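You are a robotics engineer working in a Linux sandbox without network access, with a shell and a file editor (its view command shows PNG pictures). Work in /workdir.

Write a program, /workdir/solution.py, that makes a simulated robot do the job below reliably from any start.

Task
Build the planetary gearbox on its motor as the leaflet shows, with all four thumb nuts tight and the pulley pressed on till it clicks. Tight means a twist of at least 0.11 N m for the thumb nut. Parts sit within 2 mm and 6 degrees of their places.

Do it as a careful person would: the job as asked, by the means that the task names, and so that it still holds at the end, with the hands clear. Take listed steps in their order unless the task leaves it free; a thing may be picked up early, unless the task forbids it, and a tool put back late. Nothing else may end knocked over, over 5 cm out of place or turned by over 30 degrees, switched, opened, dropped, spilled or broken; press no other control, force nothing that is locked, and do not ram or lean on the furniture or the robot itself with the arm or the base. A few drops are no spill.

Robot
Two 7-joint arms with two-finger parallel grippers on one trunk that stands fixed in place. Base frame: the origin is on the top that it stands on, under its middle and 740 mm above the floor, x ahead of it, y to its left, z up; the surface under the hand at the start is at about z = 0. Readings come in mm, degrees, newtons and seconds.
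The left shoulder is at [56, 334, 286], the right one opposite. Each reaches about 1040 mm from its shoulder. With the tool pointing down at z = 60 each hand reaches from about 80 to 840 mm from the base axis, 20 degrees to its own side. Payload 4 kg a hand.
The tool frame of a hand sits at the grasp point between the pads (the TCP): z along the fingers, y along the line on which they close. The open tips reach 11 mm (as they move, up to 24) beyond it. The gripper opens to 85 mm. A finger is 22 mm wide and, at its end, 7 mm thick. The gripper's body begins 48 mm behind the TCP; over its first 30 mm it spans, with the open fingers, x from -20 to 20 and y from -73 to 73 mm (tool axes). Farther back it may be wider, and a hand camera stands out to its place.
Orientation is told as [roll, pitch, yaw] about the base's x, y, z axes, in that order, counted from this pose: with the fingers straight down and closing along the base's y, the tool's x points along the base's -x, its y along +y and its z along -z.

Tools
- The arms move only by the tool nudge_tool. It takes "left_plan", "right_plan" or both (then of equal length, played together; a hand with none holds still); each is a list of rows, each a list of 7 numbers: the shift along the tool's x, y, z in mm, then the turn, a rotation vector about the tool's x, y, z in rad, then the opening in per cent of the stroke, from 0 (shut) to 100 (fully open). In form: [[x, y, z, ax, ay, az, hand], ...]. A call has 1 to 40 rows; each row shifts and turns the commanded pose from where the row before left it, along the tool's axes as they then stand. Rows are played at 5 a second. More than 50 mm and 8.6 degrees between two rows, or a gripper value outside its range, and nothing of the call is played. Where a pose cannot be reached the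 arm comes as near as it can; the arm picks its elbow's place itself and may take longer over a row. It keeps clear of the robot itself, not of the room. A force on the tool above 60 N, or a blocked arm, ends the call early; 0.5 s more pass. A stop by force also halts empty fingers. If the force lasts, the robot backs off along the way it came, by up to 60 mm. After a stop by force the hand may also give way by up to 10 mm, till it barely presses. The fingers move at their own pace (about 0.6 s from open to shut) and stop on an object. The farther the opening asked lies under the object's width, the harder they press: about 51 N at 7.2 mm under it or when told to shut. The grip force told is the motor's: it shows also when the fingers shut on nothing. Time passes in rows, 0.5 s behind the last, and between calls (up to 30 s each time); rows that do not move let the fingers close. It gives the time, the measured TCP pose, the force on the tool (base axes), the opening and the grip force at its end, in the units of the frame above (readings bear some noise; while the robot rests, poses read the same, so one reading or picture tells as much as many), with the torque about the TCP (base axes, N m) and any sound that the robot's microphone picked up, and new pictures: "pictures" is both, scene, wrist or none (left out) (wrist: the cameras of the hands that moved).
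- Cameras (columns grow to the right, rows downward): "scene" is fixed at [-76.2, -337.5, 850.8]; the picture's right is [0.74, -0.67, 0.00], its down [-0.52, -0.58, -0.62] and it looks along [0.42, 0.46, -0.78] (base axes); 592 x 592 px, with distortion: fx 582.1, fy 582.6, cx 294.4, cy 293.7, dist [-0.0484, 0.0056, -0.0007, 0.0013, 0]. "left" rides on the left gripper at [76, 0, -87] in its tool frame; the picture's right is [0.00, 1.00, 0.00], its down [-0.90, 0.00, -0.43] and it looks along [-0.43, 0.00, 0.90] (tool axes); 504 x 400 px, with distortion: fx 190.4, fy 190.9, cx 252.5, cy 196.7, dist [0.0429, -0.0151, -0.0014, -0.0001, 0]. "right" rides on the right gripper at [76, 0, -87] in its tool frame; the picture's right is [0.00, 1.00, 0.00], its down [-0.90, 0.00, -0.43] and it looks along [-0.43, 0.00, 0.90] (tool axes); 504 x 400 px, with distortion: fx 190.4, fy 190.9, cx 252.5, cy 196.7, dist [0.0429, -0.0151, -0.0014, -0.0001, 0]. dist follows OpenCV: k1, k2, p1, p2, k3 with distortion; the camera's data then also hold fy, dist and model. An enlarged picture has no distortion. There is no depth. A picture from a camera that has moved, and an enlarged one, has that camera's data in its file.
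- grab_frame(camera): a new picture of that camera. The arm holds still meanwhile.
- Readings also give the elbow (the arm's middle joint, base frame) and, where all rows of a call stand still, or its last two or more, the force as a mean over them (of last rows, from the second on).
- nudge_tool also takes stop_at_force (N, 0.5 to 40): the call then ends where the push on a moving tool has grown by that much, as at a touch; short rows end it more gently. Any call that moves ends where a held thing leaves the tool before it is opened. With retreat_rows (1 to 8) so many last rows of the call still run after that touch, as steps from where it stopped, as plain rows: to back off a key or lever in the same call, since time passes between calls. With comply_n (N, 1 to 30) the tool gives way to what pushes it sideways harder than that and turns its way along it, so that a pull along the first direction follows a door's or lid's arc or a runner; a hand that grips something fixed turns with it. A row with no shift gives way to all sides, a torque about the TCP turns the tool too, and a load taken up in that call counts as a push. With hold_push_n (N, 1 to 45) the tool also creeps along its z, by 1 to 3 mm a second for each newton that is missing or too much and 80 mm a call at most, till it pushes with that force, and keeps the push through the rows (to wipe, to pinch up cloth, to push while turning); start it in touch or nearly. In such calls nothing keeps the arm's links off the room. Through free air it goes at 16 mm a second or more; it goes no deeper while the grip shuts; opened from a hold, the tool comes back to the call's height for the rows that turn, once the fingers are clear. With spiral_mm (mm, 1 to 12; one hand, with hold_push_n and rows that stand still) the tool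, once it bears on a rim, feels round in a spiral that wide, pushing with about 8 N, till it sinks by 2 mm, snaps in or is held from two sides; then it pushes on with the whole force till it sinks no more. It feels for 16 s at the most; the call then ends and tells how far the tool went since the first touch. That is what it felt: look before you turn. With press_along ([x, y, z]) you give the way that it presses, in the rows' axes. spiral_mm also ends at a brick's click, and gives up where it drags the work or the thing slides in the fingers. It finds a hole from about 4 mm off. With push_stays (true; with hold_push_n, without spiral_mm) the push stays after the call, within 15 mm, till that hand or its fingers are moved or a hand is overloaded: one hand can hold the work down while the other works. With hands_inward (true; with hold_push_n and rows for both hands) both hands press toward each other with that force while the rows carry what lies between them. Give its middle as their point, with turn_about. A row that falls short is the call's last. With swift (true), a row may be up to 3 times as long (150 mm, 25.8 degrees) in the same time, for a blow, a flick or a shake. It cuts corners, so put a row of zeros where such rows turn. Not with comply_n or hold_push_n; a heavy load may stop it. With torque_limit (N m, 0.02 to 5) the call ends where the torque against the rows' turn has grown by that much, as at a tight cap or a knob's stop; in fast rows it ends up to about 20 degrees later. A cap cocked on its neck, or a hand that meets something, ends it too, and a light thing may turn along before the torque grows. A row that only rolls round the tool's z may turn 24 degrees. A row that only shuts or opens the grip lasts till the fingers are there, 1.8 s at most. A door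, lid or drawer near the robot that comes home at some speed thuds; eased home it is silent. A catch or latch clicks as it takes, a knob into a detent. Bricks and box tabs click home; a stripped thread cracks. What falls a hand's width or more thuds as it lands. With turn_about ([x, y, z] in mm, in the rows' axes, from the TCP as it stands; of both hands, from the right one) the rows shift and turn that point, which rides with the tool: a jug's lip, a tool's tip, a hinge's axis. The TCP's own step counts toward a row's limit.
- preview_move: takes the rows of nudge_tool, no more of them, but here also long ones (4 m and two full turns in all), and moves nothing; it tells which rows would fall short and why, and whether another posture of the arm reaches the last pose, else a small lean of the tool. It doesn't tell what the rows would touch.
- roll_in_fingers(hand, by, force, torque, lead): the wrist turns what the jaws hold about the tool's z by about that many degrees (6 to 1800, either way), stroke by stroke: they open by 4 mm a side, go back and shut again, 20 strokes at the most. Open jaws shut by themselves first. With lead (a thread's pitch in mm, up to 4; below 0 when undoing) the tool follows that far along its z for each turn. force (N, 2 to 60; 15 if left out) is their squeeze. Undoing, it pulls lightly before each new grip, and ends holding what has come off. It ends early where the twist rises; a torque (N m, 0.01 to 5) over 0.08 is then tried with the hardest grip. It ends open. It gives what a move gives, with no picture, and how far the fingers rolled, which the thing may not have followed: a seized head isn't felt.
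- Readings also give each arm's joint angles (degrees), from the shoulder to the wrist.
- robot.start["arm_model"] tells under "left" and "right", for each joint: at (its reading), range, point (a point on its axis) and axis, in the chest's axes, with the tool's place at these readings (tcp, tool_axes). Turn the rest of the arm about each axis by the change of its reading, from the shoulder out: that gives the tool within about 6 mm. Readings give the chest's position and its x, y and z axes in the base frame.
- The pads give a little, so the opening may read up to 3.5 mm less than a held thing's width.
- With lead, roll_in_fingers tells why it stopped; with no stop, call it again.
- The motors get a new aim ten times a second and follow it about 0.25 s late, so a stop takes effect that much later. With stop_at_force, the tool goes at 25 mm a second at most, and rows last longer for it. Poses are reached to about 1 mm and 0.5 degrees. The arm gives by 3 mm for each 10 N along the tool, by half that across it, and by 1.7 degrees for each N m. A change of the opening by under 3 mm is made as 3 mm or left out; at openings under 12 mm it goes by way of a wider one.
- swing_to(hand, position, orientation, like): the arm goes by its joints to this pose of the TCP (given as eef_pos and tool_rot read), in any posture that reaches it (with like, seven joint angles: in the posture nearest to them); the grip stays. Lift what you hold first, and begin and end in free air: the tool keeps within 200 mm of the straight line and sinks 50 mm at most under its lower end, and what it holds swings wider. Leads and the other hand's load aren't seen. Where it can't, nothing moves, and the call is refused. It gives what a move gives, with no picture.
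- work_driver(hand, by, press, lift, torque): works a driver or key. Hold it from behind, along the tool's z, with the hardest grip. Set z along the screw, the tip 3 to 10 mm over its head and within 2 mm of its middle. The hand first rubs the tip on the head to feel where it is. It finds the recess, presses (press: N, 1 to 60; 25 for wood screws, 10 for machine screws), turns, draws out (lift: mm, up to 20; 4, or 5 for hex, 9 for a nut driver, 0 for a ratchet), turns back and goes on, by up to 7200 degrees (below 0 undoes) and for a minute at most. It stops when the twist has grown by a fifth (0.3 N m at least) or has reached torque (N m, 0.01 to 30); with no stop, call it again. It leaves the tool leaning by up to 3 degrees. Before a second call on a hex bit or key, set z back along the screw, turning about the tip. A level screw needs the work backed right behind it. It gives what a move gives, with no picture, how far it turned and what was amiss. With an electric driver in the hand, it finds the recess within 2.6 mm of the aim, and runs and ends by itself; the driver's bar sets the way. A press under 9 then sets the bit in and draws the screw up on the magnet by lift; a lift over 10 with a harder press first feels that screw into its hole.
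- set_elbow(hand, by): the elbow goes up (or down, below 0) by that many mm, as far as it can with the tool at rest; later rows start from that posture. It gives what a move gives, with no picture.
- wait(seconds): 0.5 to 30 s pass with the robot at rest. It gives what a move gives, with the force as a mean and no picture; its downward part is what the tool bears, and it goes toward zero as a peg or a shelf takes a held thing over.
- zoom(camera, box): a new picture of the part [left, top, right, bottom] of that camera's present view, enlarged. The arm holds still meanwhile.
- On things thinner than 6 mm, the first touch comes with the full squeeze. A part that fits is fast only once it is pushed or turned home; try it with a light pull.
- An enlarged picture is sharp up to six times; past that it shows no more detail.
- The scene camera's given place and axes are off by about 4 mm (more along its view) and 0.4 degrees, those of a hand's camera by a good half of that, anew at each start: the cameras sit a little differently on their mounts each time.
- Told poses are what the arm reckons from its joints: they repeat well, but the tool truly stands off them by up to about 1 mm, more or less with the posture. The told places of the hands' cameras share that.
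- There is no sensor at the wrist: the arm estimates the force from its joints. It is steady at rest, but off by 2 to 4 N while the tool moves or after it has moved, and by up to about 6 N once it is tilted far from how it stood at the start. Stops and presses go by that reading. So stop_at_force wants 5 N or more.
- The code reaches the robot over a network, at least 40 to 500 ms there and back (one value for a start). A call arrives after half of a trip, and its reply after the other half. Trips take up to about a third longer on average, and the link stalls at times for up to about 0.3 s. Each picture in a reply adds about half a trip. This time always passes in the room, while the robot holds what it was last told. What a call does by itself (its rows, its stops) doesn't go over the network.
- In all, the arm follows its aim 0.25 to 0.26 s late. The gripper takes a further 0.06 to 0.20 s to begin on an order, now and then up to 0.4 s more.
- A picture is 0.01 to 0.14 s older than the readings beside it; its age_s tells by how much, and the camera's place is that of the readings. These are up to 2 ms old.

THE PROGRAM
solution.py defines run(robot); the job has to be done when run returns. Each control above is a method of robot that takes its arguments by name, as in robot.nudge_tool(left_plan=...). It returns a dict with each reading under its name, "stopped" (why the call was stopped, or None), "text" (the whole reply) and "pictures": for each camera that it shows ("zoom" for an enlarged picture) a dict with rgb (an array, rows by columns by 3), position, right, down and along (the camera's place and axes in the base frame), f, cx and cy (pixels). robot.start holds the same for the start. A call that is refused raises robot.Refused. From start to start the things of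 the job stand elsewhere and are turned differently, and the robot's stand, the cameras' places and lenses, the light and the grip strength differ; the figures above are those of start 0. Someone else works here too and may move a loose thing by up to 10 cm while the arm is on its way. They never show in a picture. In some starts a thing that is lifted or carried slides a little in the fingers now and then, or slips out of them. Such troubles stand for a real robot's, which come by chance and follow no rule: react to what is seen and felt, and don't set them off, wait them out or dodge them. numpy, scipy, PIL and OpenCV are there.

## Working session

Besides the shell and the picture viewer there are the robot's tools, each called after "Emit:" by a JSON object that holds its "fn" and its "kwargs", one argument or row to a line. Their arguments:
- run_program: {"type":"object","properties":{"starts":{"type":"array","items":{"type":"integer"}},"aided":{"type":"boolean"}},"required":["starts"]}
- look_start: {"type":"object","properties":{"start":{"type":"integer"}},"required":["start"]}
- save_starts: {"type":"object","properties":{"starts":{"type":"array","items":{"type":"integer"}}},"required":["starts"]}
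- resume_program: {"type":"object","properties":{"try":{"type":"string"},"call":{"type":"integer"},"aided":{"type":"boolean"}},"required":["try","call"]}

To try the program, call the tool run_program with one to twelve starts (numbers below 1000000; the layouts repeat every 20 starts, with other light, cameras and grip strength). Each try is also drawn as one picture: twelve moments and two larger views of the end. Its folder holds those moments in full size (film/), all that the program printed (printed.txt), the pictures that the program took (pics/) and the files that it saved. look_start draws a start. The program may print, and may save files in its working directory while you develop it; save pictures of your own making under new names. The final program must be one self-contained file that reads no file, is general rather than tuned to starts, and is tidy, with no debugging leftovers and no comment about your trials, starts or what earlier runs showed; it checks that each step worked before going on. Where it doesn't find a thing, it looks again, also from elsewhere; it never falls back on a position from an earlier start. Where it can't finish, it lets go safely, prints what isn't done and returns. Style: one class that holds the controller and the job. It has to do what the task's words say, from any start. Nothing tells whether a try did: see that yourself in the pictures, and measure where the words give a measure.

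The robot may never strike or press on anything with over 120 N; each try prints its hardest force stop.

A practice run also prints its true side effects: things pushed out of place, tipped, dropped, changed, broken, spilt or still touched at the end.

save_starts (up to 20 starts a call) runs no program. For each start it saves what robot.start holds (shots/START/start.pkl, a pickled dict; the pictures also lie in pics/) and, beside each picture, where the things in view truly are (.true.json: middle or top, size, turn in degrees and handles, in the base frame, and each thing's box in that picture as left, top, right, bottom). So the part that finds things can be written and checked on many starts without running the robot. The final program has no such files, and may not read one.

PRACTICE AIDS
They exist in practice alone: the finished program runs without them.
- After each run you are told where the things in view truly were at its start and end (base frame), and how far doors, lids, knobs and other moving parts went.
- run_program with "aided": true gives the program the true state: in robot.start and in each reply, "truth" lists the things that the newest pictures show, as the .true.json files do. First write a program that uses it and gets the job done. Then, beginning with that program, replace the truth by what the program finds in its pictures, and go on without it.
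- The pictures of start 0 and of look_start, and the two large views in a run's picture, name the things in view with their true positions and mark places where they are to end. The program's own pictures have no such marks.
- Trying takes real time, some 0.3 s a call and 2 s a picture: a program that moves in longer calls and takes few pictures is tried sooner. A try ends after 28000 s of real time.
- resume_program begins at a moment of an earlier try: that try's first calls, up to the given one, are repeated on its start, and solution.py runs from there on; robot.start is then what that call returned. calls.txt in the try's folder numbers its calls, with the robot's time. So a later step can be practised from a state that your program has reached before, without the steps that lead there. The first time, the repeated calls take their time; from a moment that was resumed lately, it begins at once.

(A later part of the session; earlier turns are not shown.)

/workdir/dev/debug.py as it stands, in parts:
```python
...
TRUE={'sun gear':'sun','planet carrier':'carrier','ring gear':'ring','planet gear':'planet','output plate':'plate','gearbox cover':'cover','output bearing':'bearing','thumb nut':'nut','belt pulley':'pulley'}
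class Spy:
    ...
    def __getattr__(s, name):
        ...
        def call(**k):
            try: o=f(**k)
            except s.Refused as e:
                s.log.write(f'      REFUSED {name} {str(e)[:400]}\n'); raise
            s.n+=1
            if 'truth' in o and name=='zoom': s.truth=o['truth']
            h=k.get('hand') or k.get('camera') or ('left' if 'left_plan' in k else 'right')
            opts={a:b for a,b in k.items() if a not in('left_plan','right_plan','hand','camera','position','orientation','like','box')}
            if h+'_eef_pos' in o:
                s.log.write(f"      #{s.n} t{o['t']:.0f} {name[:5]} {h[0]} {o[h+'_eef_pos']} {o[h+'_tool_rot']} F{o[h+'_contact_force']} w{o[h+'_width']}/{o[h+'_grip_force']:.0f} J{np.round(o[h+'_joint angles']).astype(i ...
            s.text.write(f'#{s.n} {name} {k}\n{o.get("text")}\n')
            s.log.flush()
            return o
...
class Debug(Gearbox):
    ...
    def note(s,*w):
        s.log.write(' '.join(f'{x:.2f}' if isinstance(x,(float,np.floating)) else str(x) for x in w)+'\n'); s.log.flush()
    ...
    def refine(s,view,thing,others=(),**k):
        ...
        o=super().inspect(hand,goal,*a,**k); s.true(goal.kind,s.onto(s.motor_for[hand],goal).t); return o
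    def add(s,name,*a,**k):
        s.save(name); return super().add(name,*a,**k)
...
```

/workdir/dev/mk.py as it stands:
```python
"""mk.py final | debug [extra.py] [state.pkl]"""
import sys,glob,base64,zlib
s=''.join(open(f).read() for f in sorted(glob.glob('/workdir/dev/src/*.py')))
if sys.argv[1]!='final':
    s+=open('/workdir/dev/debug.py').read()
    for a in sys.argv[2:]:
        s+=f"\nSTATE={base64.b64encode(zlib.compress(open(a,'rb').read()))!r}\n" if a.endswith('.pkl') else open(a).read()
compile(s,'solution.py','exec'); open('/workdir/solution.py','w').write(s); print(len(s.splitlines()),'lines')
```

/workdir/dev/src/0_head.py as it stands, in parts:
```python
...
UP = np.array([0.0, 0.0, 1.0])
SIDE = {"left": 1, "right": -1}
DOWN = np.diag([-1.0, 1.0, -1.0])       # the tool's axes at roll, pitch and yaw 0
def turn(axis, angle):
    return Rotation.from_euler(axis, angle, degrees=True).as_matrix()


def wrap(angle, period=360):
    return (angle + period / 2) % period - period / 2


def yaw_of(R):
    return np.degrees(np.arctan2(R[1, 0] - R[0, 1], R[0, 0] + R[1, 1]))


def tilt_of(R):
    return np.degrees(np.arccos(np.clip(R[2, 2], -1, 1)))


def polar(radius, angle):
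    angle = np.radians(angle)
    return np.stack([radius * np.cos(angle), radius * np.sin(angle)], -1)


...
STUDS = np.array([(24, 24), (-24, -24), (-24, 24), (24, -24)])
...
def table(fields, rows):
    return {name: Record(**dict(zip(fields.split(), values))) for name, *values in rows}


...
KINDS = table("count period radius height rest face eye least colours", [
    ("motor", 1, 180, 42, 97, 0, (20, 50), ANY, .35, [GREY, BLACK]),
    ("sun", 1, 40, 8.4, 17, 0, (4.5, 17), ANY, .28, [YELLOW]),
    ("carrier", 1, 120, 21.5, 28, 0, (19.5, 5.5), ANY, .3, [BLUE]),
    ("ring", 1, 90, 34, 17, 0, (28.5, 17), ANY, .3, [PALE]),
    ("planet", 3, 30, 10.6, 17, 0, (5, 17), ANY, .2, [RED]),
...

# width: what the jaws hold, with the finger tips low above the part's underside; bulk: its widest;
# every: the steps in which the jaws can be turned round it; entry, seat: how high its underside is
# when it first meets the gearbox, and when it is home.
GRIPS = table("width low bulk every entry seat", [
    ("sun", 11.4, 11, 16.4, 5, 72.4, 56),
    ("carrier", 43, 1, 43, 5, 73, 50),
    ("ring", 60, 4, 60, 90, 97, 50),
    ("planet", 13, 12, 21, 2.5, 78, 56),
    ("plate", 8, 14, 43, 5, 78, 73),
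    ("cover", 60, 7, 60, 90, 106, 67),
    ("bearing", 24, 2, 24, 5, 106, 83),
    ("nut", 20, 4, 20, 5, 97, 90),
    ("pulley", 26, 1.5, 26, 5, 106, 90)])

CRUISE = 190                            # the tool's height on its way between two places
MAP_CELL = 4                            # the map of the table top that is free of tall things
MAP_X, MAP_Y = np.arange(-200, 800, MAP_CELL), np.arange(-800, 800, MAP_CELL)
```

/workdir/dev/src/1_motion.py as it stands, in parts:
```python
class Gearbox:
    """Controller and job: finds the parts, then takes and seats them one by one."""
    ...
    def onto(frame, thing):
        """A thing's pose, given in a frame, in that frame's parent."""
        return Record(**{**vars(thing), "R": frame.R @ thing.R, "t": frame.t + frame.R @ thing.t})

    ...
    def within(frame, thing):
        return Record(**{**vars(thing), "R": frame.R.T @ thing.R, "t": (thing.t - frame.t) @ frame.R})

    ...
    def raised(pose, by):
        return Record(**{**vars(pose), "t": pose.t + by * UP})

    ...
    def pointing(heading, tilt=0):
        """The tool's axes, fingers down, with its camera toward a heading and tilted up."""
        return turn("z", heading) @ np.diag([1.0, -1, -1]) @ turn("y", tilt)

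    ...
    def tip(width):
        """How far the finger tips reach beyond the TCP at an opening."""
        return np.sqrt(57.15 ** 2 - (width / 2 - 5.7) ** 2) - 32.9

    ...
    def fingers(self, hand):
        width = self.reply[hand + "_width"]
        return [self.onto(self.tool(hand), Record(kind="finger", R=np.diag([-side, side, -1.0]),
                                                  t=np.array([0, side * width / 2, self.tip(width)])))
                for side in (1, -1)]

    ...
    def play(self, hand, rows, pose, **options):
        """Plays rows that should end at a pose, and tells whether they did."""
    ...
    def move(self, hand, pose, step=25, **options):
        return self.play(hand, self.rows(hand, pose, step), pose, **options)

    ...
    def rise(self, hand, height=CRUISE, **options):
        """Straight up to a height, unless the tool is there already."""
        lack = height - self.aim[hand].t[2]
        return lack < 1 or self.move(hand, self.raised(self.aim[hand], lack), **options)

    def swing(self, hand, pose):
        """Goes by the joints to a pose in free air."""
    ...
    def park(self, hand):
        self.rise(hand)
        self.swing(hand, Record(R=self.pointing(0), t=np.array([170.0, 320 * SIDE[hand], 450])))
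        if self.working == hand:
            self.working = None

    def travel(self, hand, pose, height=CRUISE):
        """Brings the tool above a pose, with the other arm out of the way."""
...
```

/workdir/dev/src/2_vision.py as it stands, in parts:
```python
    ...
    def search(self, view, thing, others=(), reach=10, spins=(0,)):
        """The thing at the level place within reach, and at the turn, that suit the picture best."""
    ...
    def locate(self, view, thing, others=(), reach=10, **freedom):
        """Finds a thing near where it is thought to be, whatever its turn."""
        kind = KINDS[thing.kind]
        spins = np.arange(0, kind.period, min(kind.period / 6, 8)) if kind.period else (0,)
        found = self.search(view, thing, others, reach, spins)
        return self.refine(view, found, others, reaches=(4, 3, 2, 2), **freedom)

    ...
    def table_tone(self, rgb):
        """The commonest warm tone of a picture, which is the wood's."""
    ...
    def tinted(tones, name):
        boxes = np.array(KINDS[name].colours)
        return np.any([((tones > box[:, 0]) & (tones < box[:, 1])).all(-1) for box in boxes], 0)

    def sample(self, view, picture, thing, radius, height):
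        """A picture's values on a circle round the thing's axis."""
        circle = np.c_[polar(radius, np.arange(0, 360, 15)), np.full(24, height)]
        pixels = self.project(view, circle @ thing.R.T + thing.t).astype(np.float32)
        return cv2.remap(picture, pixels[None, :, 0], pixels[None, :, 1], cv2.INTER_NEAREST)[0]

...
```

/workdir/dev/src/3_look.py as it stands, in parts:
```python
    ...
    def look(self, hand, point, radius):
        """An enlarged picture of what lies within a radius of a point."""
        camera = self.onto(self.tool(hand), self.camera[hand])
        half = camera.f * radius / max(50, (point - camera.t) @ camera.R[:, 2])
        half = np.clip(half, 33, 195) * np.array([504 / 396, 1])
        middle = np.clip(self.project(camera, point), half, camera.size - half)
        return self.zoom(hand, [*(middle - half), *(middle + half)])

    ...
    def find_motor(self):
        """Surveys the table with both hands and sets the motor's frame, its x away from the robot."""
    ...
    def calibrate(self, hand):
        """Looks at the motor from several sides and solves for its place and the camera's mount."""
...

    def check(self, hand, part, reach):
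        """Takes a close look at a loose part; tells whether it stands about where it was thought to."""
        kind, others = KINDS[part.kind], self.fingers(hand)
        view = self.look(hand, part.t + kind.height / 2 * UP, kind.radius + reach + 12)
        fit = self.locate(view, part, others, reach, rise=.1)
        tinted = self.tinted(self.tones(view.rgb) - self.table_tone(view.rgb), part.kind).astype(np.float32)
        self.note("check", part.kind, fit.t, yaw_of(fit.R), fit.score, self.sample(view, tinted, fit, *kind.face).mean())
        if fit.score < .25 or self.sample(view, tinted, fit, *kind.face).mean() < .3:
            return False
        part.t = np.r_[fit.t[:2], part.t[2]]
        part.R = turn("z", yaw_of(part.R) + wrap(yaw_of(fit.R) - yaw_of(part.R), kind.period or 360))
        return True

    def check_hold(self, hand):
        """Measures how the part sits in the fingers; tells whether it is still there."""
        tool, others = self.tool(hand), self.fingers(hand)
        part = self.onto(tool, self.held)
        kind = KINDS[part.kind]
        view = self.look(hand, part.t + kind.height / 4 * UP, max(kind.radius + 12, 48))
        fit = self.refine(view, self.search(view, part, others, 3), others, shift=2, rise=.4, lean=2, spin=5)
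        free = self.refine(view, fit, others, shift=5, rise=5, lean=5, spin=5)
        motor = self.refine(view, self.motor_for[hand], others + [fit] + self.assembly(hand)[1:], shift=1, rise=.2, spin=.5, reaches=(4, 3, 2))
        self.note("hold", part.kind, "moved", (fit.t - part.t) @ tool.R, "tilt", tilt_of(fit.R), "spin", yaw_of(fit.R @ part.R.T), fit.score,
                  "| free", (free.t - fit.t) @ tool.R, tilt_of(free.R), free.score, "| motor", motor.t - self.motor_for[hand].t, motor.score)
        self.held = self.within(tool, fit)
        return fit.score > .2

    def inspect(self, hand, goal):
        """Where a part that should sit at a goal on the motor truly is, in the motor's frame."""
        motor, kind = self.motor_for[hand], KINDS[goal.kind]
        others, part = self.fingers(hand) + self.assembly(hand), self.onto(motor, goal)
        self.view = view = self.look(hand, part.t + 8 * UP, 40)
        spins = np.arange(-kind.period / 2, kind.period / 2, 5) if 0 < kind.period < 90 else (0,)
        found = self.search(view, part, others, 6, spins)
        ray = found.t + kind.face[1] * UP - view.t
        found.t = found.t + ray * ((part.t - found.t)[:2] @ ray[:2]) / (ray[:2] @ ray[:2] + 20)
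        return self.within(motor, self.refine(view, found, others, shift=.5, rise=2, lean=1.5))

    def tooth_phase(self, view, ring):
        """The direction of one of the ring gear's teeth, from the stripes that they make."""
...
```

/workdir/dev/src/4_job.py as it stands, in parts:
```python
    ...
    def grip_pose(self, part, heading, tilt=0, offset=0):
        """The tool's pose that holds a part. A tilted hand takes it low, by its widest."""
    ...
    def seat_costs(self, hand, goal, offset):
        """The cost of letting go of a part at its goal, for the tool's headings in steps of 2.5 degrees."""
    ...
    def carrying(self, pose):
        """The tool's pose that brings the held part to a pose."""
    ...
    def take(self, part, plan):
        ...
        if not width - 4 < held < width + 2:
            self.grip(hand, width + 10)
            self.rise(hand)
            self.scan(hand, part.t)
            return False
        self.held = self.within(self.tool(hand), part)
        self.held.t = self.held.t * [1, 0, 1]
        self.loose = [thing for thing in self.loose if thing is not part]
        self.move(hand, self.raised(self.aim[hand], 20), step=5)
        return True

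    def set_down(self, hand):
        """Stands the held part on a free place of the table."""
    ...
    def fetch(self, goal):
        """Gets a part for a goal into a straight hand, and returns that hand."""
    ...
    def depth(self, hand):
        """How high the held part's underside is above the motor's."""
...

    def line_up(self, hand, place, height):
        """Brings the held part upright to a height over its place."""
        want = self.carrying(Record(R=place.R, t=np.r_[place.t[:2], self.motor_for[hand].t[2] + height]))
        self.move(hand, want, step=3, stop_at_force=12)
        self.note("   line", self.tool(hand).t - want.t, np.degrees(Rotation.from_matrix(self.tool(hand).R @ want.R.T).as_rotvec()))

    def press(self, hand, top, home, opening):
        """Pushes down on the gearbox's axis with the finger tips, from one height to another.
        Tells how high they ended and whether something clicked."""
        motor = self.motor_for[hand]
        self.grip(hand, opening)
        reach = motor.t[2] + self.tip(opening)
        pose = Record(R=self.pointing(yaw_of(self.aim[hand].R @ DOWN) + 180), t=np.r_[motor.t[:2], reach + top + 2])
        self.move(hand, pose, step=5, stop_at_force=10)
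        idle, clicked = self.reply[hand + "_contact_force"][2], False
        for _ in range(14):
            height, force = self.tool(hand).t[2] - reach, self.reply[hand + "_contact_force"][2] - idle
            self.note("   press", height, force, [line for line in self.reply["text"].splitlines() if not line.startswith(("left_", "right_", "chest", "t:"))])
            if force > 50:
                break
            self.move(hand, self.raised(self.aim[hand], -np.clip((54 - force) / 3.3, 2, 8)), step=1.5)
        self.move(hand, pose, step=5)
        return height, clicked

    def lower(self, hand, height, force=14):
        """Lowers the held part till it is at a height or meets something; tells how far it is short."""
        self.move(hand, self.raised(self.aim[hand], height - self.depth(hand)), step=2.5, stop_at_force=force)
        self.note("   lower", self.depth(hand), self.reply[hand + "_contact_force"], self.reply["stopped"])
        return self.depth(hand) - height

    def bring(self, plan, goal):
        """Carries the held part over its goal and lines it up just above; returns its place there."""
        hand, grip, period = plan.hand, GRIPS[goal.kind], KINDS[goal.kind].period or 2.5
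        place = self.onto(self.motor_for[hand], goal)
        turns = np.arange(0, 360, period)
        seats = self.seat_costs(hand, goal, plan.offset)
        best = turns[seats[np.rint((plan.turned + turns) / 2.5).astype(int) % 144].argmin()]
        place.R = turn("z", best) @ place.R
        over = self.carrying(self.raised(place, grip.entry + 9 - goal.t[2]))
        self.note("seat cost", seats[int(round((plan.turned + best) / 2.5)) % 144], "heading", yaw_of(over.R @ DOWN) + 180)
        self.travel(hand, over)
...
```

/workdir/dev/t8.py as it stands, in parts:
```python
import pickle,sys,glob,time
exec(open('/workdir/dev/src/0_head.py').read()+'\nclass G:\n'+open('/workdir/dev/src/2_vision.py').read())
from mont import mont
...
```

View /workdir/dev/m.png

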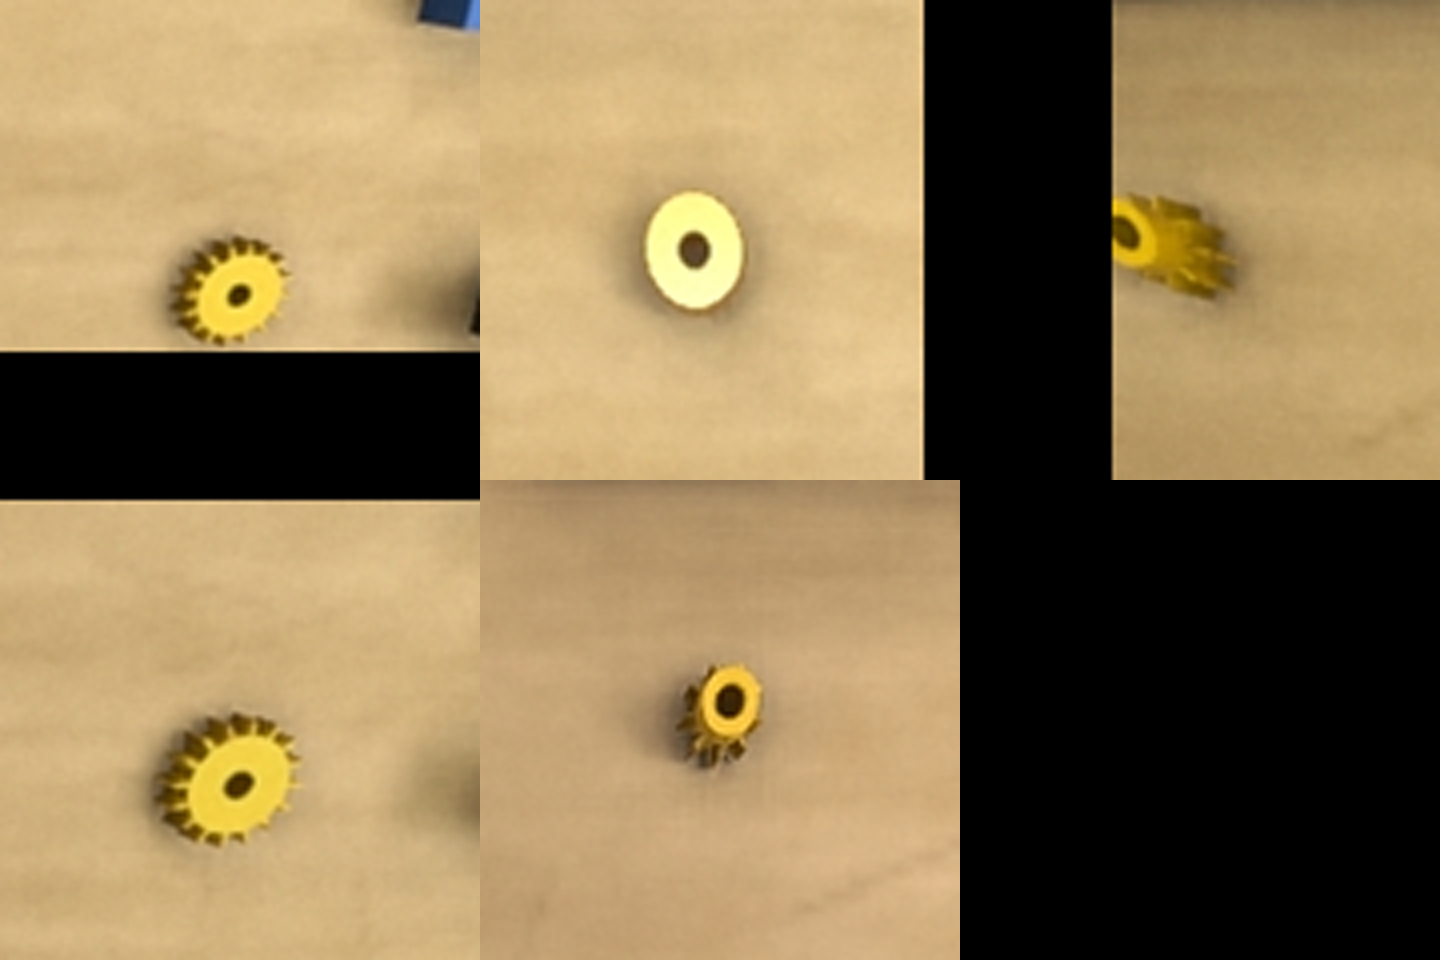

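```bash
cd /workdir/dev; python - <<'EOF'
p='src/0_head.py'; s=open(p).read()
a=s.index('# width: what the jaws hold'); b=s.index('CRUISE =')
s=s[:a]+'''# width: what the jaws hold, with the finger tips low above the part's underside; bulk: its widest;
# every: the steps in which the jaws can be turned round it; entry, stop, seat: how high its underside
# is when it first meets the gearbox, when it slides on no farther, and when it is home;
# play: the turn by which it is tried again where it doesn't go on.
GRIPS = table("width low bulk every entry stop seat play", [
    ("sun", 11.2, 11, 16, 5, 72.4, 56, 56, 0),
    ("carrier", 43, 1, 43, 5, 73, 50, 50, 0),
    ("ring", 60, 4, 60, 90, 97, 50, 50, .8),
    ("planet", 13, 12, 20.6, 2.5, 78, 56, 56, 5),
    ("plate", 8, 14, 43, 5, 78, 73, 73, 2),
    ("cover", 60, 7, 60, 90, 106, 67, 67, .8),
    ("bearing", 24, 2, 24, 5, 106, 92, 83, 0),
    ("nut", 20, 4, 20, 5, 97, 94.5, 90, 0),
    ("pulley", 26, 1.5, 26, 5, 106, 92, 90, 0)])

# Where a part meets a rim it is tried again, shifted along the tool's x and y and turned by its play.
TRIES = [(0, 0, 0), (.7, 0, 0), (-.7, 0, 0), (0, 0, 1), (0, 0, -1), (0, .6, 0), (0, -.6, 0), (0, 0, 2), (0, 0, -2),
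         (1.4, 0, 0), (-1.4, 0, 0), (0, 0, 3)]

'''+s[b:]
open(p,'w').write(s)

p='src/3_look.py'; s=open(p).read()
a=s.index('    def check(self'); b=s.index('    def inspect(')
s=s[:a]+'''    def check(self, hand, part, reach):
        """Takes a close look at a loose part; tells whether it stands about where it was thought to."""
        kind, others = KINDS[part.kind], self.fingers(hand)
        view = self.look(hand, part.t + kind.height / 2 * UP, kind.radius + reach + 12)
        fit = self.locate(view, part, others, reach, rise=.1)
        tones = self.tones(cv2.blur(view.rgb, (3, 3))) - self.table_tone(view.rgb)
        tint = self.tinted(self.sample(view, tones, fit, *kind.face), part.kind).mean()
        spill = (self.sample(view, tones, fit, kind.radius + 1.7, kind.height)[:, 1] > .25).mean()
        self.note("check", part.kind, fit.t, yaw_of(fit.R), fit.score, tint, "spill", spill)
        if fit.score < .25 or tint < .3:
            return False
        part.t = np.r_[fit.t[:2], part.t[2]]
        part.R = turn("z", yaw_of(part.R) + wrap(yaw_of(fit.R) - yaw_of(part.R), kind.period or 360))
        return True

    def check_hold(self, hand):
        """Measures how the part sits in the fingers; tells whether it is still there."""
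        tool, others = self.tool(hand), self.fingers(hand)
        part = self.onto(tool, self.held)
        kind = KINDS[part.kind]
        view = self.look(hand, part.t + kind.height / 4 * UP, max(kind.radius + 12, 40))
        fit = self.refine(view, self.search(view, part, others, 3), others, shift=2, rise=.2, lean=.5, spin=5)
        free = self.refine(view, fit, others, shift=5, rise=5, lean=5, spin=5)
        self.note("hold", part.kind, "moved", (fit.t - part.t) @ tool.R, "tilt", tilt_of(fit.R), "spin", yaw_of(fit.R @ part.R.T), fit.score,
                  "| free", (free.t - fit.t) @ tool.R, tilt_of(free.R), free.score)
        self.held = self.within(tool, fit)
        return fit.score > .2

'''+s[b:]
open(p,'w').write(s)

p='src/4_job.py'; s=open(p).read()
s=s.replace('''        self.move(hand, self.raised(self.aim[hand], 20), step=5)
        return True
''','''        self.move(hand, self.raised(self.aim[hand], 20), step=5)
        self.check_hold(hand)
        return True
''')
a=s.index('    def line_up(')
s=s[:a]+'''    def line_up(self, hand, place, height):
        """Brings the held part upright to a height over its place."""
        want = self.carrying(Record(R=place.R, t=np.r_[place.t[:2], self.motor_for[hand].t[2] + height]))
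        self.move(hand, want, step=3, stop_at_force=15)
        self.note("   line", self.tool(hand).t - want.t, np.degrees(Rotation.from_matrix(self.tool(hand).R @ want.R.T).as_rotvec()))

    def bring(self, plan, goal):
        """Carries the held part over its goal; returns its place there."""
        hand, grip, period = plan.hand, GRIPS[goal.kind], KINDS[goal.kind].period or 2.5
        place = self.onto(self.motor_for[hand], goal)
        turns = np.arange(0, 360, period)
        seats = self.seat_costs(hand, goal, plan.offset)
        best = turns[seats[np.rint((plan.turned + turns) / 2.5).astype(int) % 144].argmin()]
        place.R = turn("z", best) @ place.R
        over = self.carrying(self.raised(place, grip.entry + 9 - goal.t[2]))
        self.note("seat cost", seats[int(round((plan.turned + best) / 2.5)) % 144], "heading", yaw_of(over.R @ DOWN) + 180)
        self.travel(hand, over)
        self.move(hand, self.raised(over, 30))
        self.move(hand, over, step=5, stop_at_force=12)
        self.check_hold(hand)
        if self.reply[hand + "_width"] < grip.width - 4:
            raise RuntimeError("lost")
        return place

    def insert(self, hand, place):
        """Feels the held part onto its place; tells whether it went on."""
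        grip, height = GRIPS[place.kind], GRIPS[place.kind].entry + 1
        for x, y, spin in TRIES:
            if spin and not grip.play:
                continue
            trial = Record(R=turn("z", spin * grip.play) @ place.R, t=place.t + self.aim[hand].R @ [x, y, 0])
            self.line_up(hand, trial, height)
            self.move(hand, self.raised(self.aim[hand], grip.stop - .3 - height), step=2.5, stop_at_force=11)
            self.note("   lower", (x, y, spin), self.depth(hand), self.reply[hand + "_contact_force"], self.reply["stopped"] and "stopped")
            if self.depth(hand) < grip.stop + 1.7:
                return True
            height = self.depth(hand) + 2.5
        return False

    def let_go(self, hand):
        """Opens the fingers a little, draws them off the gearbox and opens them wide."""
        if self.held:
            self.grip(hand, GRIPS[self.held.kind].width + (3 if self.held.kind == "planet" else 6))
        self.held = None
        for _ in range(2):
            self.rise(hand, 145, step=5, stop_at_force=15)
        self.grip(hand, 70)

    def press(self, hand, top, opening):
        """Pushes down on the gearbox's axis with the finger tips; tells whether something clicked."""
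        motor = self.motor_for[hand]
        self.grip(hand, opening)
        reach = motor.t[2] + self.tip(opening)
        pose = Record(R=self.pointing(yaw_of(self.aim[hand].R @ DOWN) + 180), t=np.r_[motor.t[:2], reach + top + 2])
        self.move(hand, pose, step=5, stop_at_force=10)
        idle, clicked = np.array(self.reply[hand + "_contact_force"]), False
        for _ in range(14):
            force = np.linalg.norm(self.reply[hand + "_contact_force"] - idle)
            self.note("   press", self.tool(hand).t[2] - reach, force, self.reply.get("heard"))
            if force > 50 or clicked:
                break
            self.move(hand, self.raised(self.aim[hand], -np.clip((54 - force) / 3.3, 1.5, 8)), step=1.5)
            clicked = "heard" in self.reply
        self.let_go(hand)
        return clicked

    def roll(self, hand, by, torque):
        """Turns the nut between the fingers; tells how far, and whether the torque was reached."""
        self.reply = self.robot.roll_in_fingers(hand=hand, by=by, force=15, torque=torque, lead=.8)
        self.aim[hand], self.opening[hand], self.held = self.tool(hand), self.reply[hand + "_width"], None
        self.note("   roll", self.reply["fingers rolled"], self.reply["strokes"], self.reply["stopped"], self.aim[hand].t, self.reply.get("heard"))
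        return self.reply["fingers rolled"], "twist" in (self.reply["stopped"] or "")

    def screw(self, hand, place):
        """Runs the held nut down its stud and tightens it."""
        R = self.aim[hand].R
        for _ in range(3):
            if self.roll(hand, 1800, .13)[1]:
                break
        for _ in range(4):
            pose = self.grip_pose(place, yaw_of(R @ DOWN) + 180)
            self.rise(hand, 150)
            self.swing(hand, self.raised(pose, 32))
            self.move(hand, pose, step=5, stop_at_force=10)
            rolled, tight = self.roll(hand, 90, .2)
            if tight and rolled < 5:
                return True
        return False

    def add(self, name, at=(0, 0), yaw=0):
        grip = GRIPS[name]
        goal = Record(kind=name, R=turn("z", yaw), t=np.r_[at, grip.seat])
        plan = self.fetch(goal)
        hand = plan.hand
        place = self.bring(plan, goal)
        if not self.insert(hand, place):
            raise RuntimeError("no insertion")
        if name == "nut":
            self.note("tight", self.screw(hand, place))
        self.let_go(hand)
        if name == "bearing":
            self.press(hand, 100, 12.5)
        if name == "pulley":
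            self.note("clicked", self.press(hand, 111, 0))
        part = self.inspect(hand, goal)
        self.note("inspect", name, part.t - goal.t, tilt_of(part.R), yaw_of(part.R), part.score)
        self.built.append(part)
        return part

    def build(self):
        self.find_motor()
        for hand in SIDE:
            self.calibrate(hand)
        sun = self.add("sun")
        carrier = self.add("carrier")
        ring = self.add("ring")
        motor = self.motor_for[self.working]
        phase = self.tooth_phase(self.view, self.onto(motor, ring)) - yaw_of(motor.R)
        for k in range(3):
            angle = yaw_of(carrier.R) + 120 * k
            self.add("planet", carrier.t[:2] + polar(15.75, angle), angle + ((phase - angle) * 33 + 180) / 12)
        self.add("plate", carrier.t[:2], yaw_of(carrier.R))
        self.add("cover")
        self.add("bearing")
        for stud in STUDS:
            self.add("nut", stud)
        self.add("pulley")
        self.park(self.working)


def run(robot):
    Gearbox(robot).build()
'''
open(p,'w').write(s)
p='debug.py'; s=open(p).read()
s=s.replace("o.get('sound')","o.get('heard')")
s=s.replace('''    def add(s,name''','''    def check_hold(s,hand):
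        o=super().check_hold(hand); T=s.tool(hand); p=s.onto(T,s.held)
        c=[x for x in s.robot.truth or [] if TRUE.get(x['name'])==p.kind]
        if c:
            x=min(c,key=lambda x:np.linalg.norm(np.array(x['centre'])-p.t)); s.note('      true in hand',(np.array(x['centre'])-p.t-p.R[:,2]*KINDS[p.kind].height/2)@T.R,'tilt',x['tilt'],'yaw',wrap(x['yaw']+90-yaw_of(p.R),KINDS[p.kind].period or 360),'w',s.reply[hand+'_width'])
        return o
    def add(s,name''')
open(p,'w').write(s)
EOF
python mk.py debug
```

```text
1195 lines
```

Emit:
{"fn": "run_program", "kwargs": {
  "starts": [0,2,3,4,5,6,7,8],
  "aided": true
}}

```text
start 0: the program ran to its end; ended at 145 s after 68 calls; force stops 0; side effects: gb sun is still touched; picture: runs/016_start0/film.png
truly, at the start (base frame, mm): sun gear middle [308.0, 227.0, 9.0], turned -111.0 degrees; planet carrier middle [219.0, 263.0, 14.0], turned 12.0 degrees; ring gear middle [185.0, 27.0, 9.0], turned -80.0 degrees; planet gear middle [299.0, 356.0, 9.0], turned 60.0 degrees; planet gear middle [157.0, 220.0, 9.0], turned -6.0 degrees; planet gear middle [140.0, 106.0, 9.0], turned 160.0 degrees; output plate middle [384.0, 122.0, 17.0], turned 25.0 degrees; gearbox cover middle [448.0, 14.0, 12.0], turned -66.0 degrees; output bearing middle [310.0, -65.0, 15.0], turned -90.0 degrees; thumb nut middle [363.0, -43.0, 7.0], turned 51.0 degrees; thumb nut middle [442.0, -112.0, 7.0], turned 33.0 degrees; thumb nut middle [144.0, -154.0, 7.0], turned 62.0 degrees; thumb nut middle [291.0, -254.0, 7.0], turned -21.0 degrees; belt pulley middle [337.0, -160.0, 9.0], turned -161.0 degrees; leaflet middle [616.0, 22.0, 133.0], turned -90.0 degrees
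truly, at the end (base frame, mm): sun gear middle [320.0, 60.0, 68.0], turned -83.0 degrees; planet carrier middle [219.0, 263.0, 14.0], turned 12.0 degrees; ring gear middle [185.0, 27.0, 9.0], turned -80.0 degrees; planet gear middle [299.0, 356.0, 9.0], turned 60.0 degrees; planet gear middle [157.0, 220.0, 9.0], turned -6.0 degrees; planet gear middle [140.0, 106.0, 9.0], turned 160.0 degrees; output plate middle [384.0, 122.0, 17.0], turned 25.0 degrees; gearbox cover middle [448.0, 14.0, 12.0], turned -66.0 degrees; output bearing middle [310.0, -65.0, 15.0], turned -90.0 degrees; thumb nut middle [363.0, -43.0, 7.0], turned 51.0 degrees; thumb nut middle [442.0, -112.0, 7.0], turned 33.0 degrees; thumb nut middle [144.0, -154.0, 7.0], turned 62.0 degrees; belt pulley middle [337.0, -160.0, 9.0], turned -161.0 degrees; leaflet middle [616.0, 22.0, 133.0], turned -90.0 degrees
Traceback (most recent call last):
  File "solution.py", line 1192, in run
    try: main(g)
         ~~~~^^^
  File "solution.py", line 1195, in main
    def main(g): g.build()
                 ~~~~~~~^^
  File "solution.py", line 1094, in build
    sun = self.add("sun")
  File "solution.py", line 1188, in add
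    s.save(name); return super().add(name,*a,**k)
                         ~~~~~~~~~~~^^^^^^^^^^^^^
  File "solution.py", line 1077, in add
    raise RuntimeError("no insertion")
RuntimeError: no insertion

start 2: the program ran to its end; ended at 410 s after 262 calls; force stops 0; side effects: gb bearing is still touched; picture: runs/016_start2/film.png
truly, at the start (base frame, mm): sun gear middle [477.0, 157.0, 9.0], turned 46.0 degrees; planet carrier middle [429.0, -81.0, 14.0], turned 65.0 degrees; ring gear middle [373.0, 373.0, 9.0], turned -32.0 degrees; planet gear middle [368.0, 147.0, 9.0], turned -64.0 degrees; planet gear middle [178.0, 309.0, 9.0], turned -101.0 degrees; planet gear middle [447.0, 16.0, 9.0], turned -29.0 degrees; output plate middle [477.0, 265.0, 17.0], turned 159.0 degrees; gearbox cover middle [216.0, 28.0, 12.0], turned -1.0 degrees; output bearing middle [310.0, -115.0, 15.0], turned -90.0 degrees; thumb nut middle [287.0, -259.0, 7.0], turned 123.0 degrees; thumb nut middle [357.0, -247.0, 7.0], turned -92.0 degrees; thumb nut middle [455.0, 95.0, 7.0], turned 6.0 degrees; thumb nut middle [270.0, -174.0, 7.0], turned 61.0 degrees; belt pulley middle [401.0, 67.0, 9.0], turned 119.0 degrees; leaflet middle [608.0, -19.0, 133.0], turned -92.0 degrees
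truly, at the end (base frame, mm): sun gear middle [320.0, 10.0, 65.0], turned 43.0 degrees; planet carrier middle [320.0, 10.0, 64.0], turned 31.0 degrees; ring gear middle [320.0, 10.0, 59.0], turned -90.0 degrees; planet gear middle [335.0, 10.0, 65.0], turned -17.0 degrees; planet gear middle [312.0, -4.0, 65.0], turned 135.0 degrees; planet gear middle [312.0, 24.0, 65.0], turned -47.0 degrees; output plate middle [319.0, 11.0, 90.0], turned 151.0 degrees; gearbox cover middle [320.0, 10.0, 79.0], turned -180.0 degrees; output bearing middle [319.0, 11.0, 108.0], turned -80.0 degrees; thumb nut middle [287.0, -259.0, 7.0], turned 123.0 degrees; thumb nut middle [357.0, -247.0, 7.0], turned -92.0 degrees; thumb nut middle [455.0, 95.0, 7.0], turned 6.0 degrees; thumb nut middle [270.0, -174.0, 7.0], turned 61.0 degrees; belt pulley middle [401.0, 67.0, 9.0], turned 119.0 degrees; leaflet middle [608.0, -19.0, 133.0], turned -92.0 degrees
Traceback (most recent call last):
  File "solution.py", line 1192, in run
    try: main(g)
         ~~~~^^^
  File "solution.py", line 1195, in main
    def main(g): g.build()
                 ~~~~~~~^^
  File "solution.py", line 1104, in build
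    self.add("bearing")
    ~~~~~~~~^^^^^^^^^^^
  File "solution.py", line 1188, in add
    s.save(name); return super().add(name,*a,**k)
                         ~~~~~~~~~~~^^^^^^^^^^^^^
  File "solution.py", line 1077, in add
    raise RuntimeError("no insertion")
RuntimeError: no insertion

start 3: the program ran to its end; ended at 455 s after 286 calls; force stops 0; side effects: gb bearing is still touched; picture: runs/016_start3/film.png
truly, at the start (base frame, mm): sun gear middle [219.0, -225.0, 9.0], turned 57.0 degrees; planet carrier middle [191.0, -110.0, 14.0], turned -165.0 degrees; ring gear middle [276.0, 285.0, 9.0], turned 110.0 degrees; planet gear middle [396.0, 146.0, 9.0], turned -135.0 degrees; planet gear middle [321.0, 13.0, 9.0], turned 74.0 degrees; planet gear middle [408.0, -52.0, 9.0], turned -50.0 degrees; output plate middle [100.0, 137.0, 17.0], turned 68.0 degrees; gearbox cover middle [369.0, -291.0, 12.0], turned -51.0 degrees; output bearing middle [310.0, -215.0, 15.0], turned -90.0 degrees; thumb nut middle [387.0, -155.0, 7.0], turned 41.0 degrees; thumb nut middle [243.0, -413.0, 7.0], turned 25.0 degrees; thumb nut middle [318.0, -402.0, 7.0], turned 93.0 degrees; thumb nut middle [452.0, -81.0, 7.0], turned 16.0 degrees; belt pulley middle [448.0, -248.0, 9.0], turned -84.0 degrees; leaflet middle [608.0, -136.0, 133.0], turned -89.0 degrees
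truly, at the end (base frame, mm): sun gear middle [320.0, -90.0, 65.0], turned 76.0 degrees; planet carrier middle [320.0, -90.0, 64.0], turned 151.0 degrees; ring gear middle [320.0, -90.0, 59.0], turned 0.0 degrees; planet gear middle [335.0, -90.0, 65.0], turned -101.0 degrees; planet gear middle [312.0, -104.0, 65.0], turned 21.0 degrees; planet gear middle [312.0, -77.0, 65.0], turned -100.0 degrees; output plate middle [320.0, -91.0, 90.0], turned 31.0 degrees; gearbox cover middle [320.0, -90.0, 79.0], turned -90.0 degrees; output bearing middle [320.0, -91.0, 105.0], turned -72.0 degrees; thumb nut middle [387.0, -155.0, 7.0], turned 41.0 degrees; thumb nut middle [243.0, -413.0, 7.0], turned 25.0 degrees; thumb nut middle [318.0, -402.0, 7.0], turned 93.0 degrees; thumb nut middle [452.0, -81.0, 7.0], turned 16.0 degrees; belt pulley middle [448.0, -248.0, 9.0], turned -84.0 degrees; leaflet middle [608.0, -136.0, 133.0], turned -89.0 degrees
Traceback (most recent call last):
  File "solution.py", line 1192, in run
    try: main(g)
         ~~~~^^^
  File "solution.py", line 1195, in main
    def main(g): g.build()
                 ~~~~~~~^^
  File "solution.py", line 1104, in build
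    self.add("bearing")
    ~~~~~~~~^^^^^^^^^^^
  File "solution.py", line 1188, in add
    s.save(name); return super().add(name,*a,**k)
                         ~~~~~~~~~~~^^^^^^^^^^^^^
  File "solution.py", line 1077, in add
    raise RuntimeError("no insertion")
RuntimeError: no insertion

start 4: the program ran to its end; ended at 475 s after 276 calls; force stops 0; side effects: none; picture: runs/016_start4/film.png
truly, at the start (base frame, mm): sun gear middle [144.0, 290.0, 9.0], turned 142.0 degrees; planet carrier middle [126.0, 154.0, 14.0], turned -12.0 degrees; ring gear middle [309.0, 252.0, 9.0], turned 97.0 degrees; planet gear middle [233.0, 298.0, 9.0], turned 166.0 degrees; planet gear middle [394.0, 34.0, 9.0], turned 81.0 degrees; planet gear middle [143.0, 80.0, 9.0], turned -89.0 degrees; output plate middle [394.0, 215.0, 17.0], turned 31.0 degrees; gearbox cover middle [342.0, -62.0, 12.0], turned -11.0 degrees; output bearing middle [260.0, -65.0, 15.0], turned -90.0 degrees; thumb nut middle [145.0, -34.0, 7.0], turned -12.0 degrees; thumb nut middle [290.0, -141.0, 7.0], turned 67.0 degrees; thumb nut middle [410.0, 150.0, 7.0], turned 15.0 degrees; thumb nut middle [256.0, -191.0, 7.0], turned -134.0 degrees; belt pulley middle [172.0, 36.0, 9.0], turned 125.0 degrees; leaflet middle [559.0, 60.0, 133.0], turned -90.0 degrees
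truly, at the end (base frame, mm): sun gear middle [270.0, 60.0, 65.0], turned 111.0 degrees; planet carrier middle [270.0, 60.0, 64.0], turned 150.0 degrees; ring gear middle [270.0, 60.0, 59.0], turned 0.0 degrees; planet gear middle [263.0, 46.0, 65.0], turned 52.0 degrees; planet gear middle [286.0, 60.0, 65.0], turned 111.0 degrees; planet gear middle [262.0, 73.0, 65.0], turned -36.0 degrees; output plate middle [270.0, 60.0, 90.0], turned 30.0 degrees; gearbox cover middle [343.0, -57.0, 12.0], turned -34.0 degrees; output bearing middle [260.0, -65.0, 15.0], turned -90.0 degrees; thumb nut middle [145.0, -34.0, 7.0], turned -12.0 degrees; thumb nut middle [290.0, -141.0, 7.0], turned 67.0 degrees; thumb nut middle [410.0, 150.0, 7.0], turned 15.0 degrees; thumb nut middle [256.0, -191.0, 7.0], turned -134.0 degrees; belt pulley middle [172.0, 36.0, 9.0], turned 125.0 degrees; leaflet middle [559.0, 60.0, 133.0], turned -90.0 degrees
Traceback (most recent call last):
  File "solution.py", line 1192, in run
    try: main(g)
         ~~~~^^^
  File "solution.py", line 1195, in main
    def main(g): g.build()
                 ~~~~~~~^^
  File "solution.py", line 1103, in build
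    self.add("cover")
    ~~~~~~~~^^^^^^^^^
  File "solution.py", line 1188, in add
    s.save(name); return super().add(name,*a,**k)
                         ~~~~~~~~~~~^^^^^^^^^^^^^
  File "solution.py", line 1075, in add
    place = self.bring(plan, goal)
  File "solution.py", line 1002, in bring
    raise RuntimeError("lost")
RuntimeError: lost

start 5: the program ran to its end; ended at 482 s after 267 calls; force stops 0; side effects: gb bearing is still touched; picture: runs/016_start5/film.png
truly, at the start (base frame, mm): sun gear middle [323.0, 203.0, 9.0], turned -74.0 degrees; planet carrier middle [405.0, 187.0, 14.0], turned 77.0 degrees; ring gear middle [222.0, 228.0, 9.0], turned -105.0 degrees; planet gear middle [318.0, 111.0, 9.0], turned 151.0 degrees; planet gear middle [94.0, 90.0, 9.0], turned 42.0 degrees; planet gear middle [318.0, 324.0, 9.0], turned 123.0 degrees; output plate middle [403.0, -47.0, 17.0], turned -90.0 degrees; gearbox cover middle [334.0, -198.0, 12.0], turned -61.0 degrees; output bearing middle [310.0, -115.0, 15.0], turned -90.0 degrees; thumb nut middle [262.0, 16.0, 7.0], turned 16.0 degrees; thumb nut middle [273.0, -62.0, 7.0], turned 65.0 degrees; thumb nut middle [74.0, -194.0, 7.0], turned 92.0 degrees; thumb nut middle [420.0, 100.0, 7.0], turned -17.0 degrees; belt pulley middle [172.0, -85.0, 9.0], turned 7.0 degrees; leaflet middle [561.0, -33.0, 133.0], turned -93.0 degrees
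truly, at the end (base frame, mm): sun gear middle [320.0, 10.0, 65.0], turned -95.0 degrees; planet carrier middle [320.0, 10.0, 64.0], turned 151.0 degrees; ring gear middle [320.0, 10.0, 59.0], turned 90.0 degrees; planet gear middle [336.0, 10.0, 65.0], turned -121.0 degrees; planet gear middle [312.0, 23.0, 65.0], turned 27.0 degrees; output plate middle [319.0, 9.0, 90.0], turned -89.0 degrees; gearbox cover middle [320.0, 10.0, 79.0], turned -90.0 degrees; output bearing middle [319.0, 9.0, 106.0], turned -77.0 degrees; thumb nut middle [262.0, 16.0, 7.0], turned 16.0 degrees; thumb nut middle [273.0, -62.0, 7.0], turned 65.0 degrees; thumb nut middle [74.0, -194.0, 7.0], turned 92.0 degrees; thumb nut middle [420.0, 100.0, 7.0], turned -17.0 degrees; belt pulley middle [172.0, -85.0, 9.0], turned 7.0 degrees; leaflet middle [561.0, -33.0, 133.0], turned -93.0 degrees
Traceback (most recent call last):
  File "solution.py", line 1192, in run
    try: main(g)
         ~~~~^^^
  File "solution.py", line 1195, in main
    def main(g): g.build()
                 ~~~~~~~^^
  File "solution.py", line 1104, in build
    self.add("bearing")
    ~~~~~~~~^^^^^^^^^^^
  File "solution.py", line 1188, in add
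    s.save(name); return super().add(name,*a,**k)
                         ~~~~~~~~~~~^^^^^^^^^^^^^
  File "solution.py", line 1077, in add
    raise RuntimeError("no insertion")
RuntimeError: no insertion

start 6: the program ran to its end; ended at 249 s after 129 calls; force stops 0; side effects: gb ring is still touched; picture: runs/016_start6/film.png
truly, at the start (base frame, mm): sun gear middle [360.0, -275.0, 9.0], turned -85.0 degrees; planet carrier middle [187.0, 44.0, 14.0], turned -100.0 degrees; ring gear middle [261.0, -108.0, 9.0], turned 91.0 degrees; planet gear middle [320.0, -61.0, 9.0], turned 80.0 degrees; planet gear middle [240.0, -205.0, 9.0], turned 152.0 degrees; planet gear middle [397.0, 108.0, 9.0], turned 41.0 degrees; output plate middle [209.0, 168.0, 17.0], turned -98.0 degrees; gearbox cover middle [238.0, -402.0, 12.0], turned -40.0 degrees; output bearing middle [310.0, -315.0, 15.0], turned -90.0 degrees; thumb nut middle [432.0, -255.0, 7.0], turned -140.0 degrees; thumb nut middle [373.0, -441.0, 7.0], turned -123.0 degrees; thumb nut middle [314.0, 0.0, 7.0], turned -171.0 degrees; thumb nut middle [159.0, -269.0, 7.0], turned 102.0 degrees; leaflet middle [610.0, -136.0, 133.0], turned -88.0 degrees; spacer middle [430.0, -760.0, 9.0], turned -90.0 degrees; pinion middle [240.0, -715.0, 4.0], turned -90.0 degrees
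truly, at the end (base frame, mm): sun gear middle [320.0, -190.0, 65.0], turned -41.0 degrees; planet carrier middle [320.0, -190.0, 64.0], turned 150.0 degrees; ring gear middle [320.0, -190.0, 59.0], turned 91.0 degrees; planet gear middle [320.0, -61.0, 9.0], turned 80.0 degrees; planet gear middle [240.0, -205.0, 9.0], turned 152.0 degrees; planet gear middle [397.0, 108.0, 9.0], turned 41.0 degrees; output plate middle [209.0, 168.0, 17.0], turned -98.0 degrees; gearbox cover middle [238.0, -402.0, 12.0], turned -40.0 degrees; output bearing middle [310.0, -315.0, 15.0], turned -90.0 degrees; thumb nut middle [432.0, -255.0, 7.0], turned -140.0 degrees; thumb nut middle [373.0, -441.0, 7.0], turned -123.0 degrees; thumb nut middle [314.0, 0.0, 7.0], turned -171.0 degrees; thumb nut middle [159.0, -269.0, 7.0], turned 102.0 degrees; leaflet middle [610.0, -136.0, 133.0], turned -88.0 degrees
Traceback (most recent call last):
  File "solution.py", line 1192, in run
    try: main(g)
         ~~~~^^^
  File "solution.py", line 1195, in main
    def main(g): g.build()
                 ~~~~~~~^^
  File "solution.py", line 1096, in build
    ring = self.add("ring")
  File "solution.py", line 1188, in add
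    s.save(name); return super().add(name,*a,**k)
                         ~~~~~~~~~~~^^^^^^^^^^^^^
  File "solution.py", line 1077, in add
    raise RuntimeError("no insertion")
RuntimeError: no insertion

start 7: the program ran to its end; ended at 376 s after 211 calls; force stops 0; side effects: gb planet1 is still touched; picture: runs/016_start7/film.png
truly, at the start (base frame, mm): sun gear middle [483.0, -19.0, 9.0], turned 169.0 degrees; planet carrier middle [409.0, 47.0, 14.0], turned 142.0 degrees; ring gear middle [231.0, 168.0, 9.0], turned -101.0 degrees; planet gear middle [187.0, -149.0, 9.0], turned -61.0 degrees; planet gear middle [296.0, 40.0, 9.0], turned 66.0 degrees; planet gear middle [476.0, 161.0, 9.0], turned -4.0 degrees; output plate middle [215.0, 28.0, 17.0], turned 145.0 degrees; gearbox cover middle [160.0, -274.0, 12.0], turned 116.0 degrees; output bearing middle [310.0, -165.0, 15.0], turned -90.0 degrees; thumb nut middle [245.0, -146.0, 7.0], turned -101.0 degrees; thumb nut middle [245.0, -63.0, 7.0], turned 134.0 degrees; thumb nut middle [356.0, -218.0, 7.0], turned -3.0 degrees; thumb nut middle [455.0, -111.0, 7.0], turned 142.0 degrees; belt pulley middle [369.0, -346.0, 9.0], turned -119.0 degrees; leaflet middle [616.0, -1.0, 133.0], turned -90.0 degrees
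truly, at the end (base frame, mm): sun gear middle [320.0, -40.0, 65.0], turned 127.0 degrees; planet carrier middle [320.0, -40.0, 64.0], turned 149.0 degrees; ring gear middle [320.0, -40.0, 59.0], turned 90.0 degrees; planet gear middle [187.0, -149.0, 9.0], turned -61.0 degrees; planet gear middle [312.0, -27.0, 81.0], turned 76.0 degrees; planet gear middle [336.0, -41.0, 65.0], turned 65.0 degrees; output plate middle [215.0, 28.0, 17.0], turned 145.0 degrees; gearbox cover middle [160.0, -274.0, 12.0], turned 116.0 degrees; output bearing middle [310.0, -165.0, 15.0], turned -90.0 degrees; thumb nut middle [245.0, -146.0, 7.0], turned -101.0 degrees; thumb nut middle [245.0, -63.0, 7.0], turned 134.0 degrees; thumb nut middle [356.0, -218.0, 7.0], turned -3.0 degrees; thumb nut middle [455.0, -111.0, 7.0], turned 142.0 degrees; belt pulley middle [369.0, -346.0, 9.0], turned -119.0 degrees; leaflet middle [616.0, -1.0, 133.0], turned -90.0 degrees
   ~~~~^^^
  File "solution.py", line 1195, in main
    def main(g): g.build()
                 ~~~~~~~^^
  File "solution.py", line 1101, in build
    self.add("planet", carrier.t[:2] + polar(15.75, angle), angle + ((phase - angle) * 33 + 180) / 12)
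    ~~~~~~~~^^^^^^^^^^^^^^^^^^^^^^^^^^^^^^^^^^^^^^^^^^^^^^^^^^^^^^^^^^^^^^^^^^^^^^^^^^^^^^^^^^^^^^^^^^
  File "solution.py", line 1188, in add
    s.save(name); return super().add(name,*a,**k)
                         ~~~~~~~~~~~^^^^^^^^^^^^^
  File "solution.py", line 1077, in add
    raise RuntimeError("no insertion")
RuntimeError: no insertion

start 8: the program ran to its end; ended at 492 s after 304 calls; force stops 0; side effects: gb bearing is still touched; picture: runs/016_start8/film.png
truly, at the start (base frame, mm): sun gear middle [158.0, 228.0, 9.0], turned -53.0 degrees; planet carrier middle [452.0, 235.0, 14.0], turned -156.0 degrees; ring gear middle [204.0, 346.0, 9.0], turned -16.0 degrees; planet gear middle [442.0, 86.0, 9.0], turned 125.0 degrees; planet gear middle [461.0, 148.0, 9.0], turned 74.0 degrees; planet gear middle [438.0, 360.0, 9.0], turned -164.0 degrees; output plate middle [262.0, 215.0, 17.0], turned 152.0 degrees; gearbox cover middle [283.0, -256.0, 12.0], turned 66.0 degrees; output bearing middle [310.0, -15.0, 15.0], turned -90.0 degrees; thumb nut middle [317.0, 308.0, 7.0], turned 126.0 degrees; thumb nut middle [152.0, 82.0, 7.0], turned 17.0 degrees; thumb nut middle [401.0, 20.0, 7.0], turned -135.0 degrees; thumb nut middle [313.0, -75.0, 7.0], turned 171.0 degrees; belt pulley middle [133.0, -143.0, 9.0], turned -19.0 degrees; leaflet middle [608.0, 68.0, 133.0], turned -91.0 degrees
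truly, at the end (base frame, mm): planet carrier middle [320.0, 110.0, 64.0], turned 150.0 degrees; ring gear middle [320.0, 110.0, 59.0], turned -90.0 degrees; planet gear middle [312.0, 96.0, 65.0], turned 16.0 degrees; planet gear middle [312.0, 123.0, 65.0], turned 74.0 degrees; planet gear middle [336.0, 110.0, 65.0], turned -166.0 degrees; output plate middle [320.0, 109.0, 90.0], turned 150.0 degrees; gearbox cover middle [320.0, 110.0, 79.0], turned 0.0 degrees; output bearing middle [319.0, 109.0, 108.0], turned -80.0 degrees; thumb nut middle [317.0, 308.0, 7.0], turned 126.0 degrees; thumb nut middle [152.0, 82.0, 7.0], turned 17.0 degrees; thumb nut middle [401.0, 20.0, 7.0], turned -135.0 degrees; thumb nut middle [313.0, -75.0, 7.0], turned 171.0 degrees; belt pulley middle [133.0, -143.0, 9.0], turned -19.0 degrees; leaflet middle [608.0, 68.0, 133.0], turned -91.0 degrees
Traceback (most recent call last):
  File "solution.py", line 1192, in run
    try: main(g)
         ~~~~^^^
  File "solution.py", line 1195, in main
    def main(g): g.build()
                 ~~~~~~~^^
  File "solution.py", line 1104, in build
    self.add("bearing")
    ~~~~~~~~^^^^^^^^^^^
  File "solution.py", line 1188, in add
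    s.save(name); return super().add(name,*a,**k)
                         ~~~~~~~~~~~^^^^^^^^^^^^^
  File "solution.py", line 1077, in add
    raise RuntimeError("no insertion")
RuntimeError: no insertion
```

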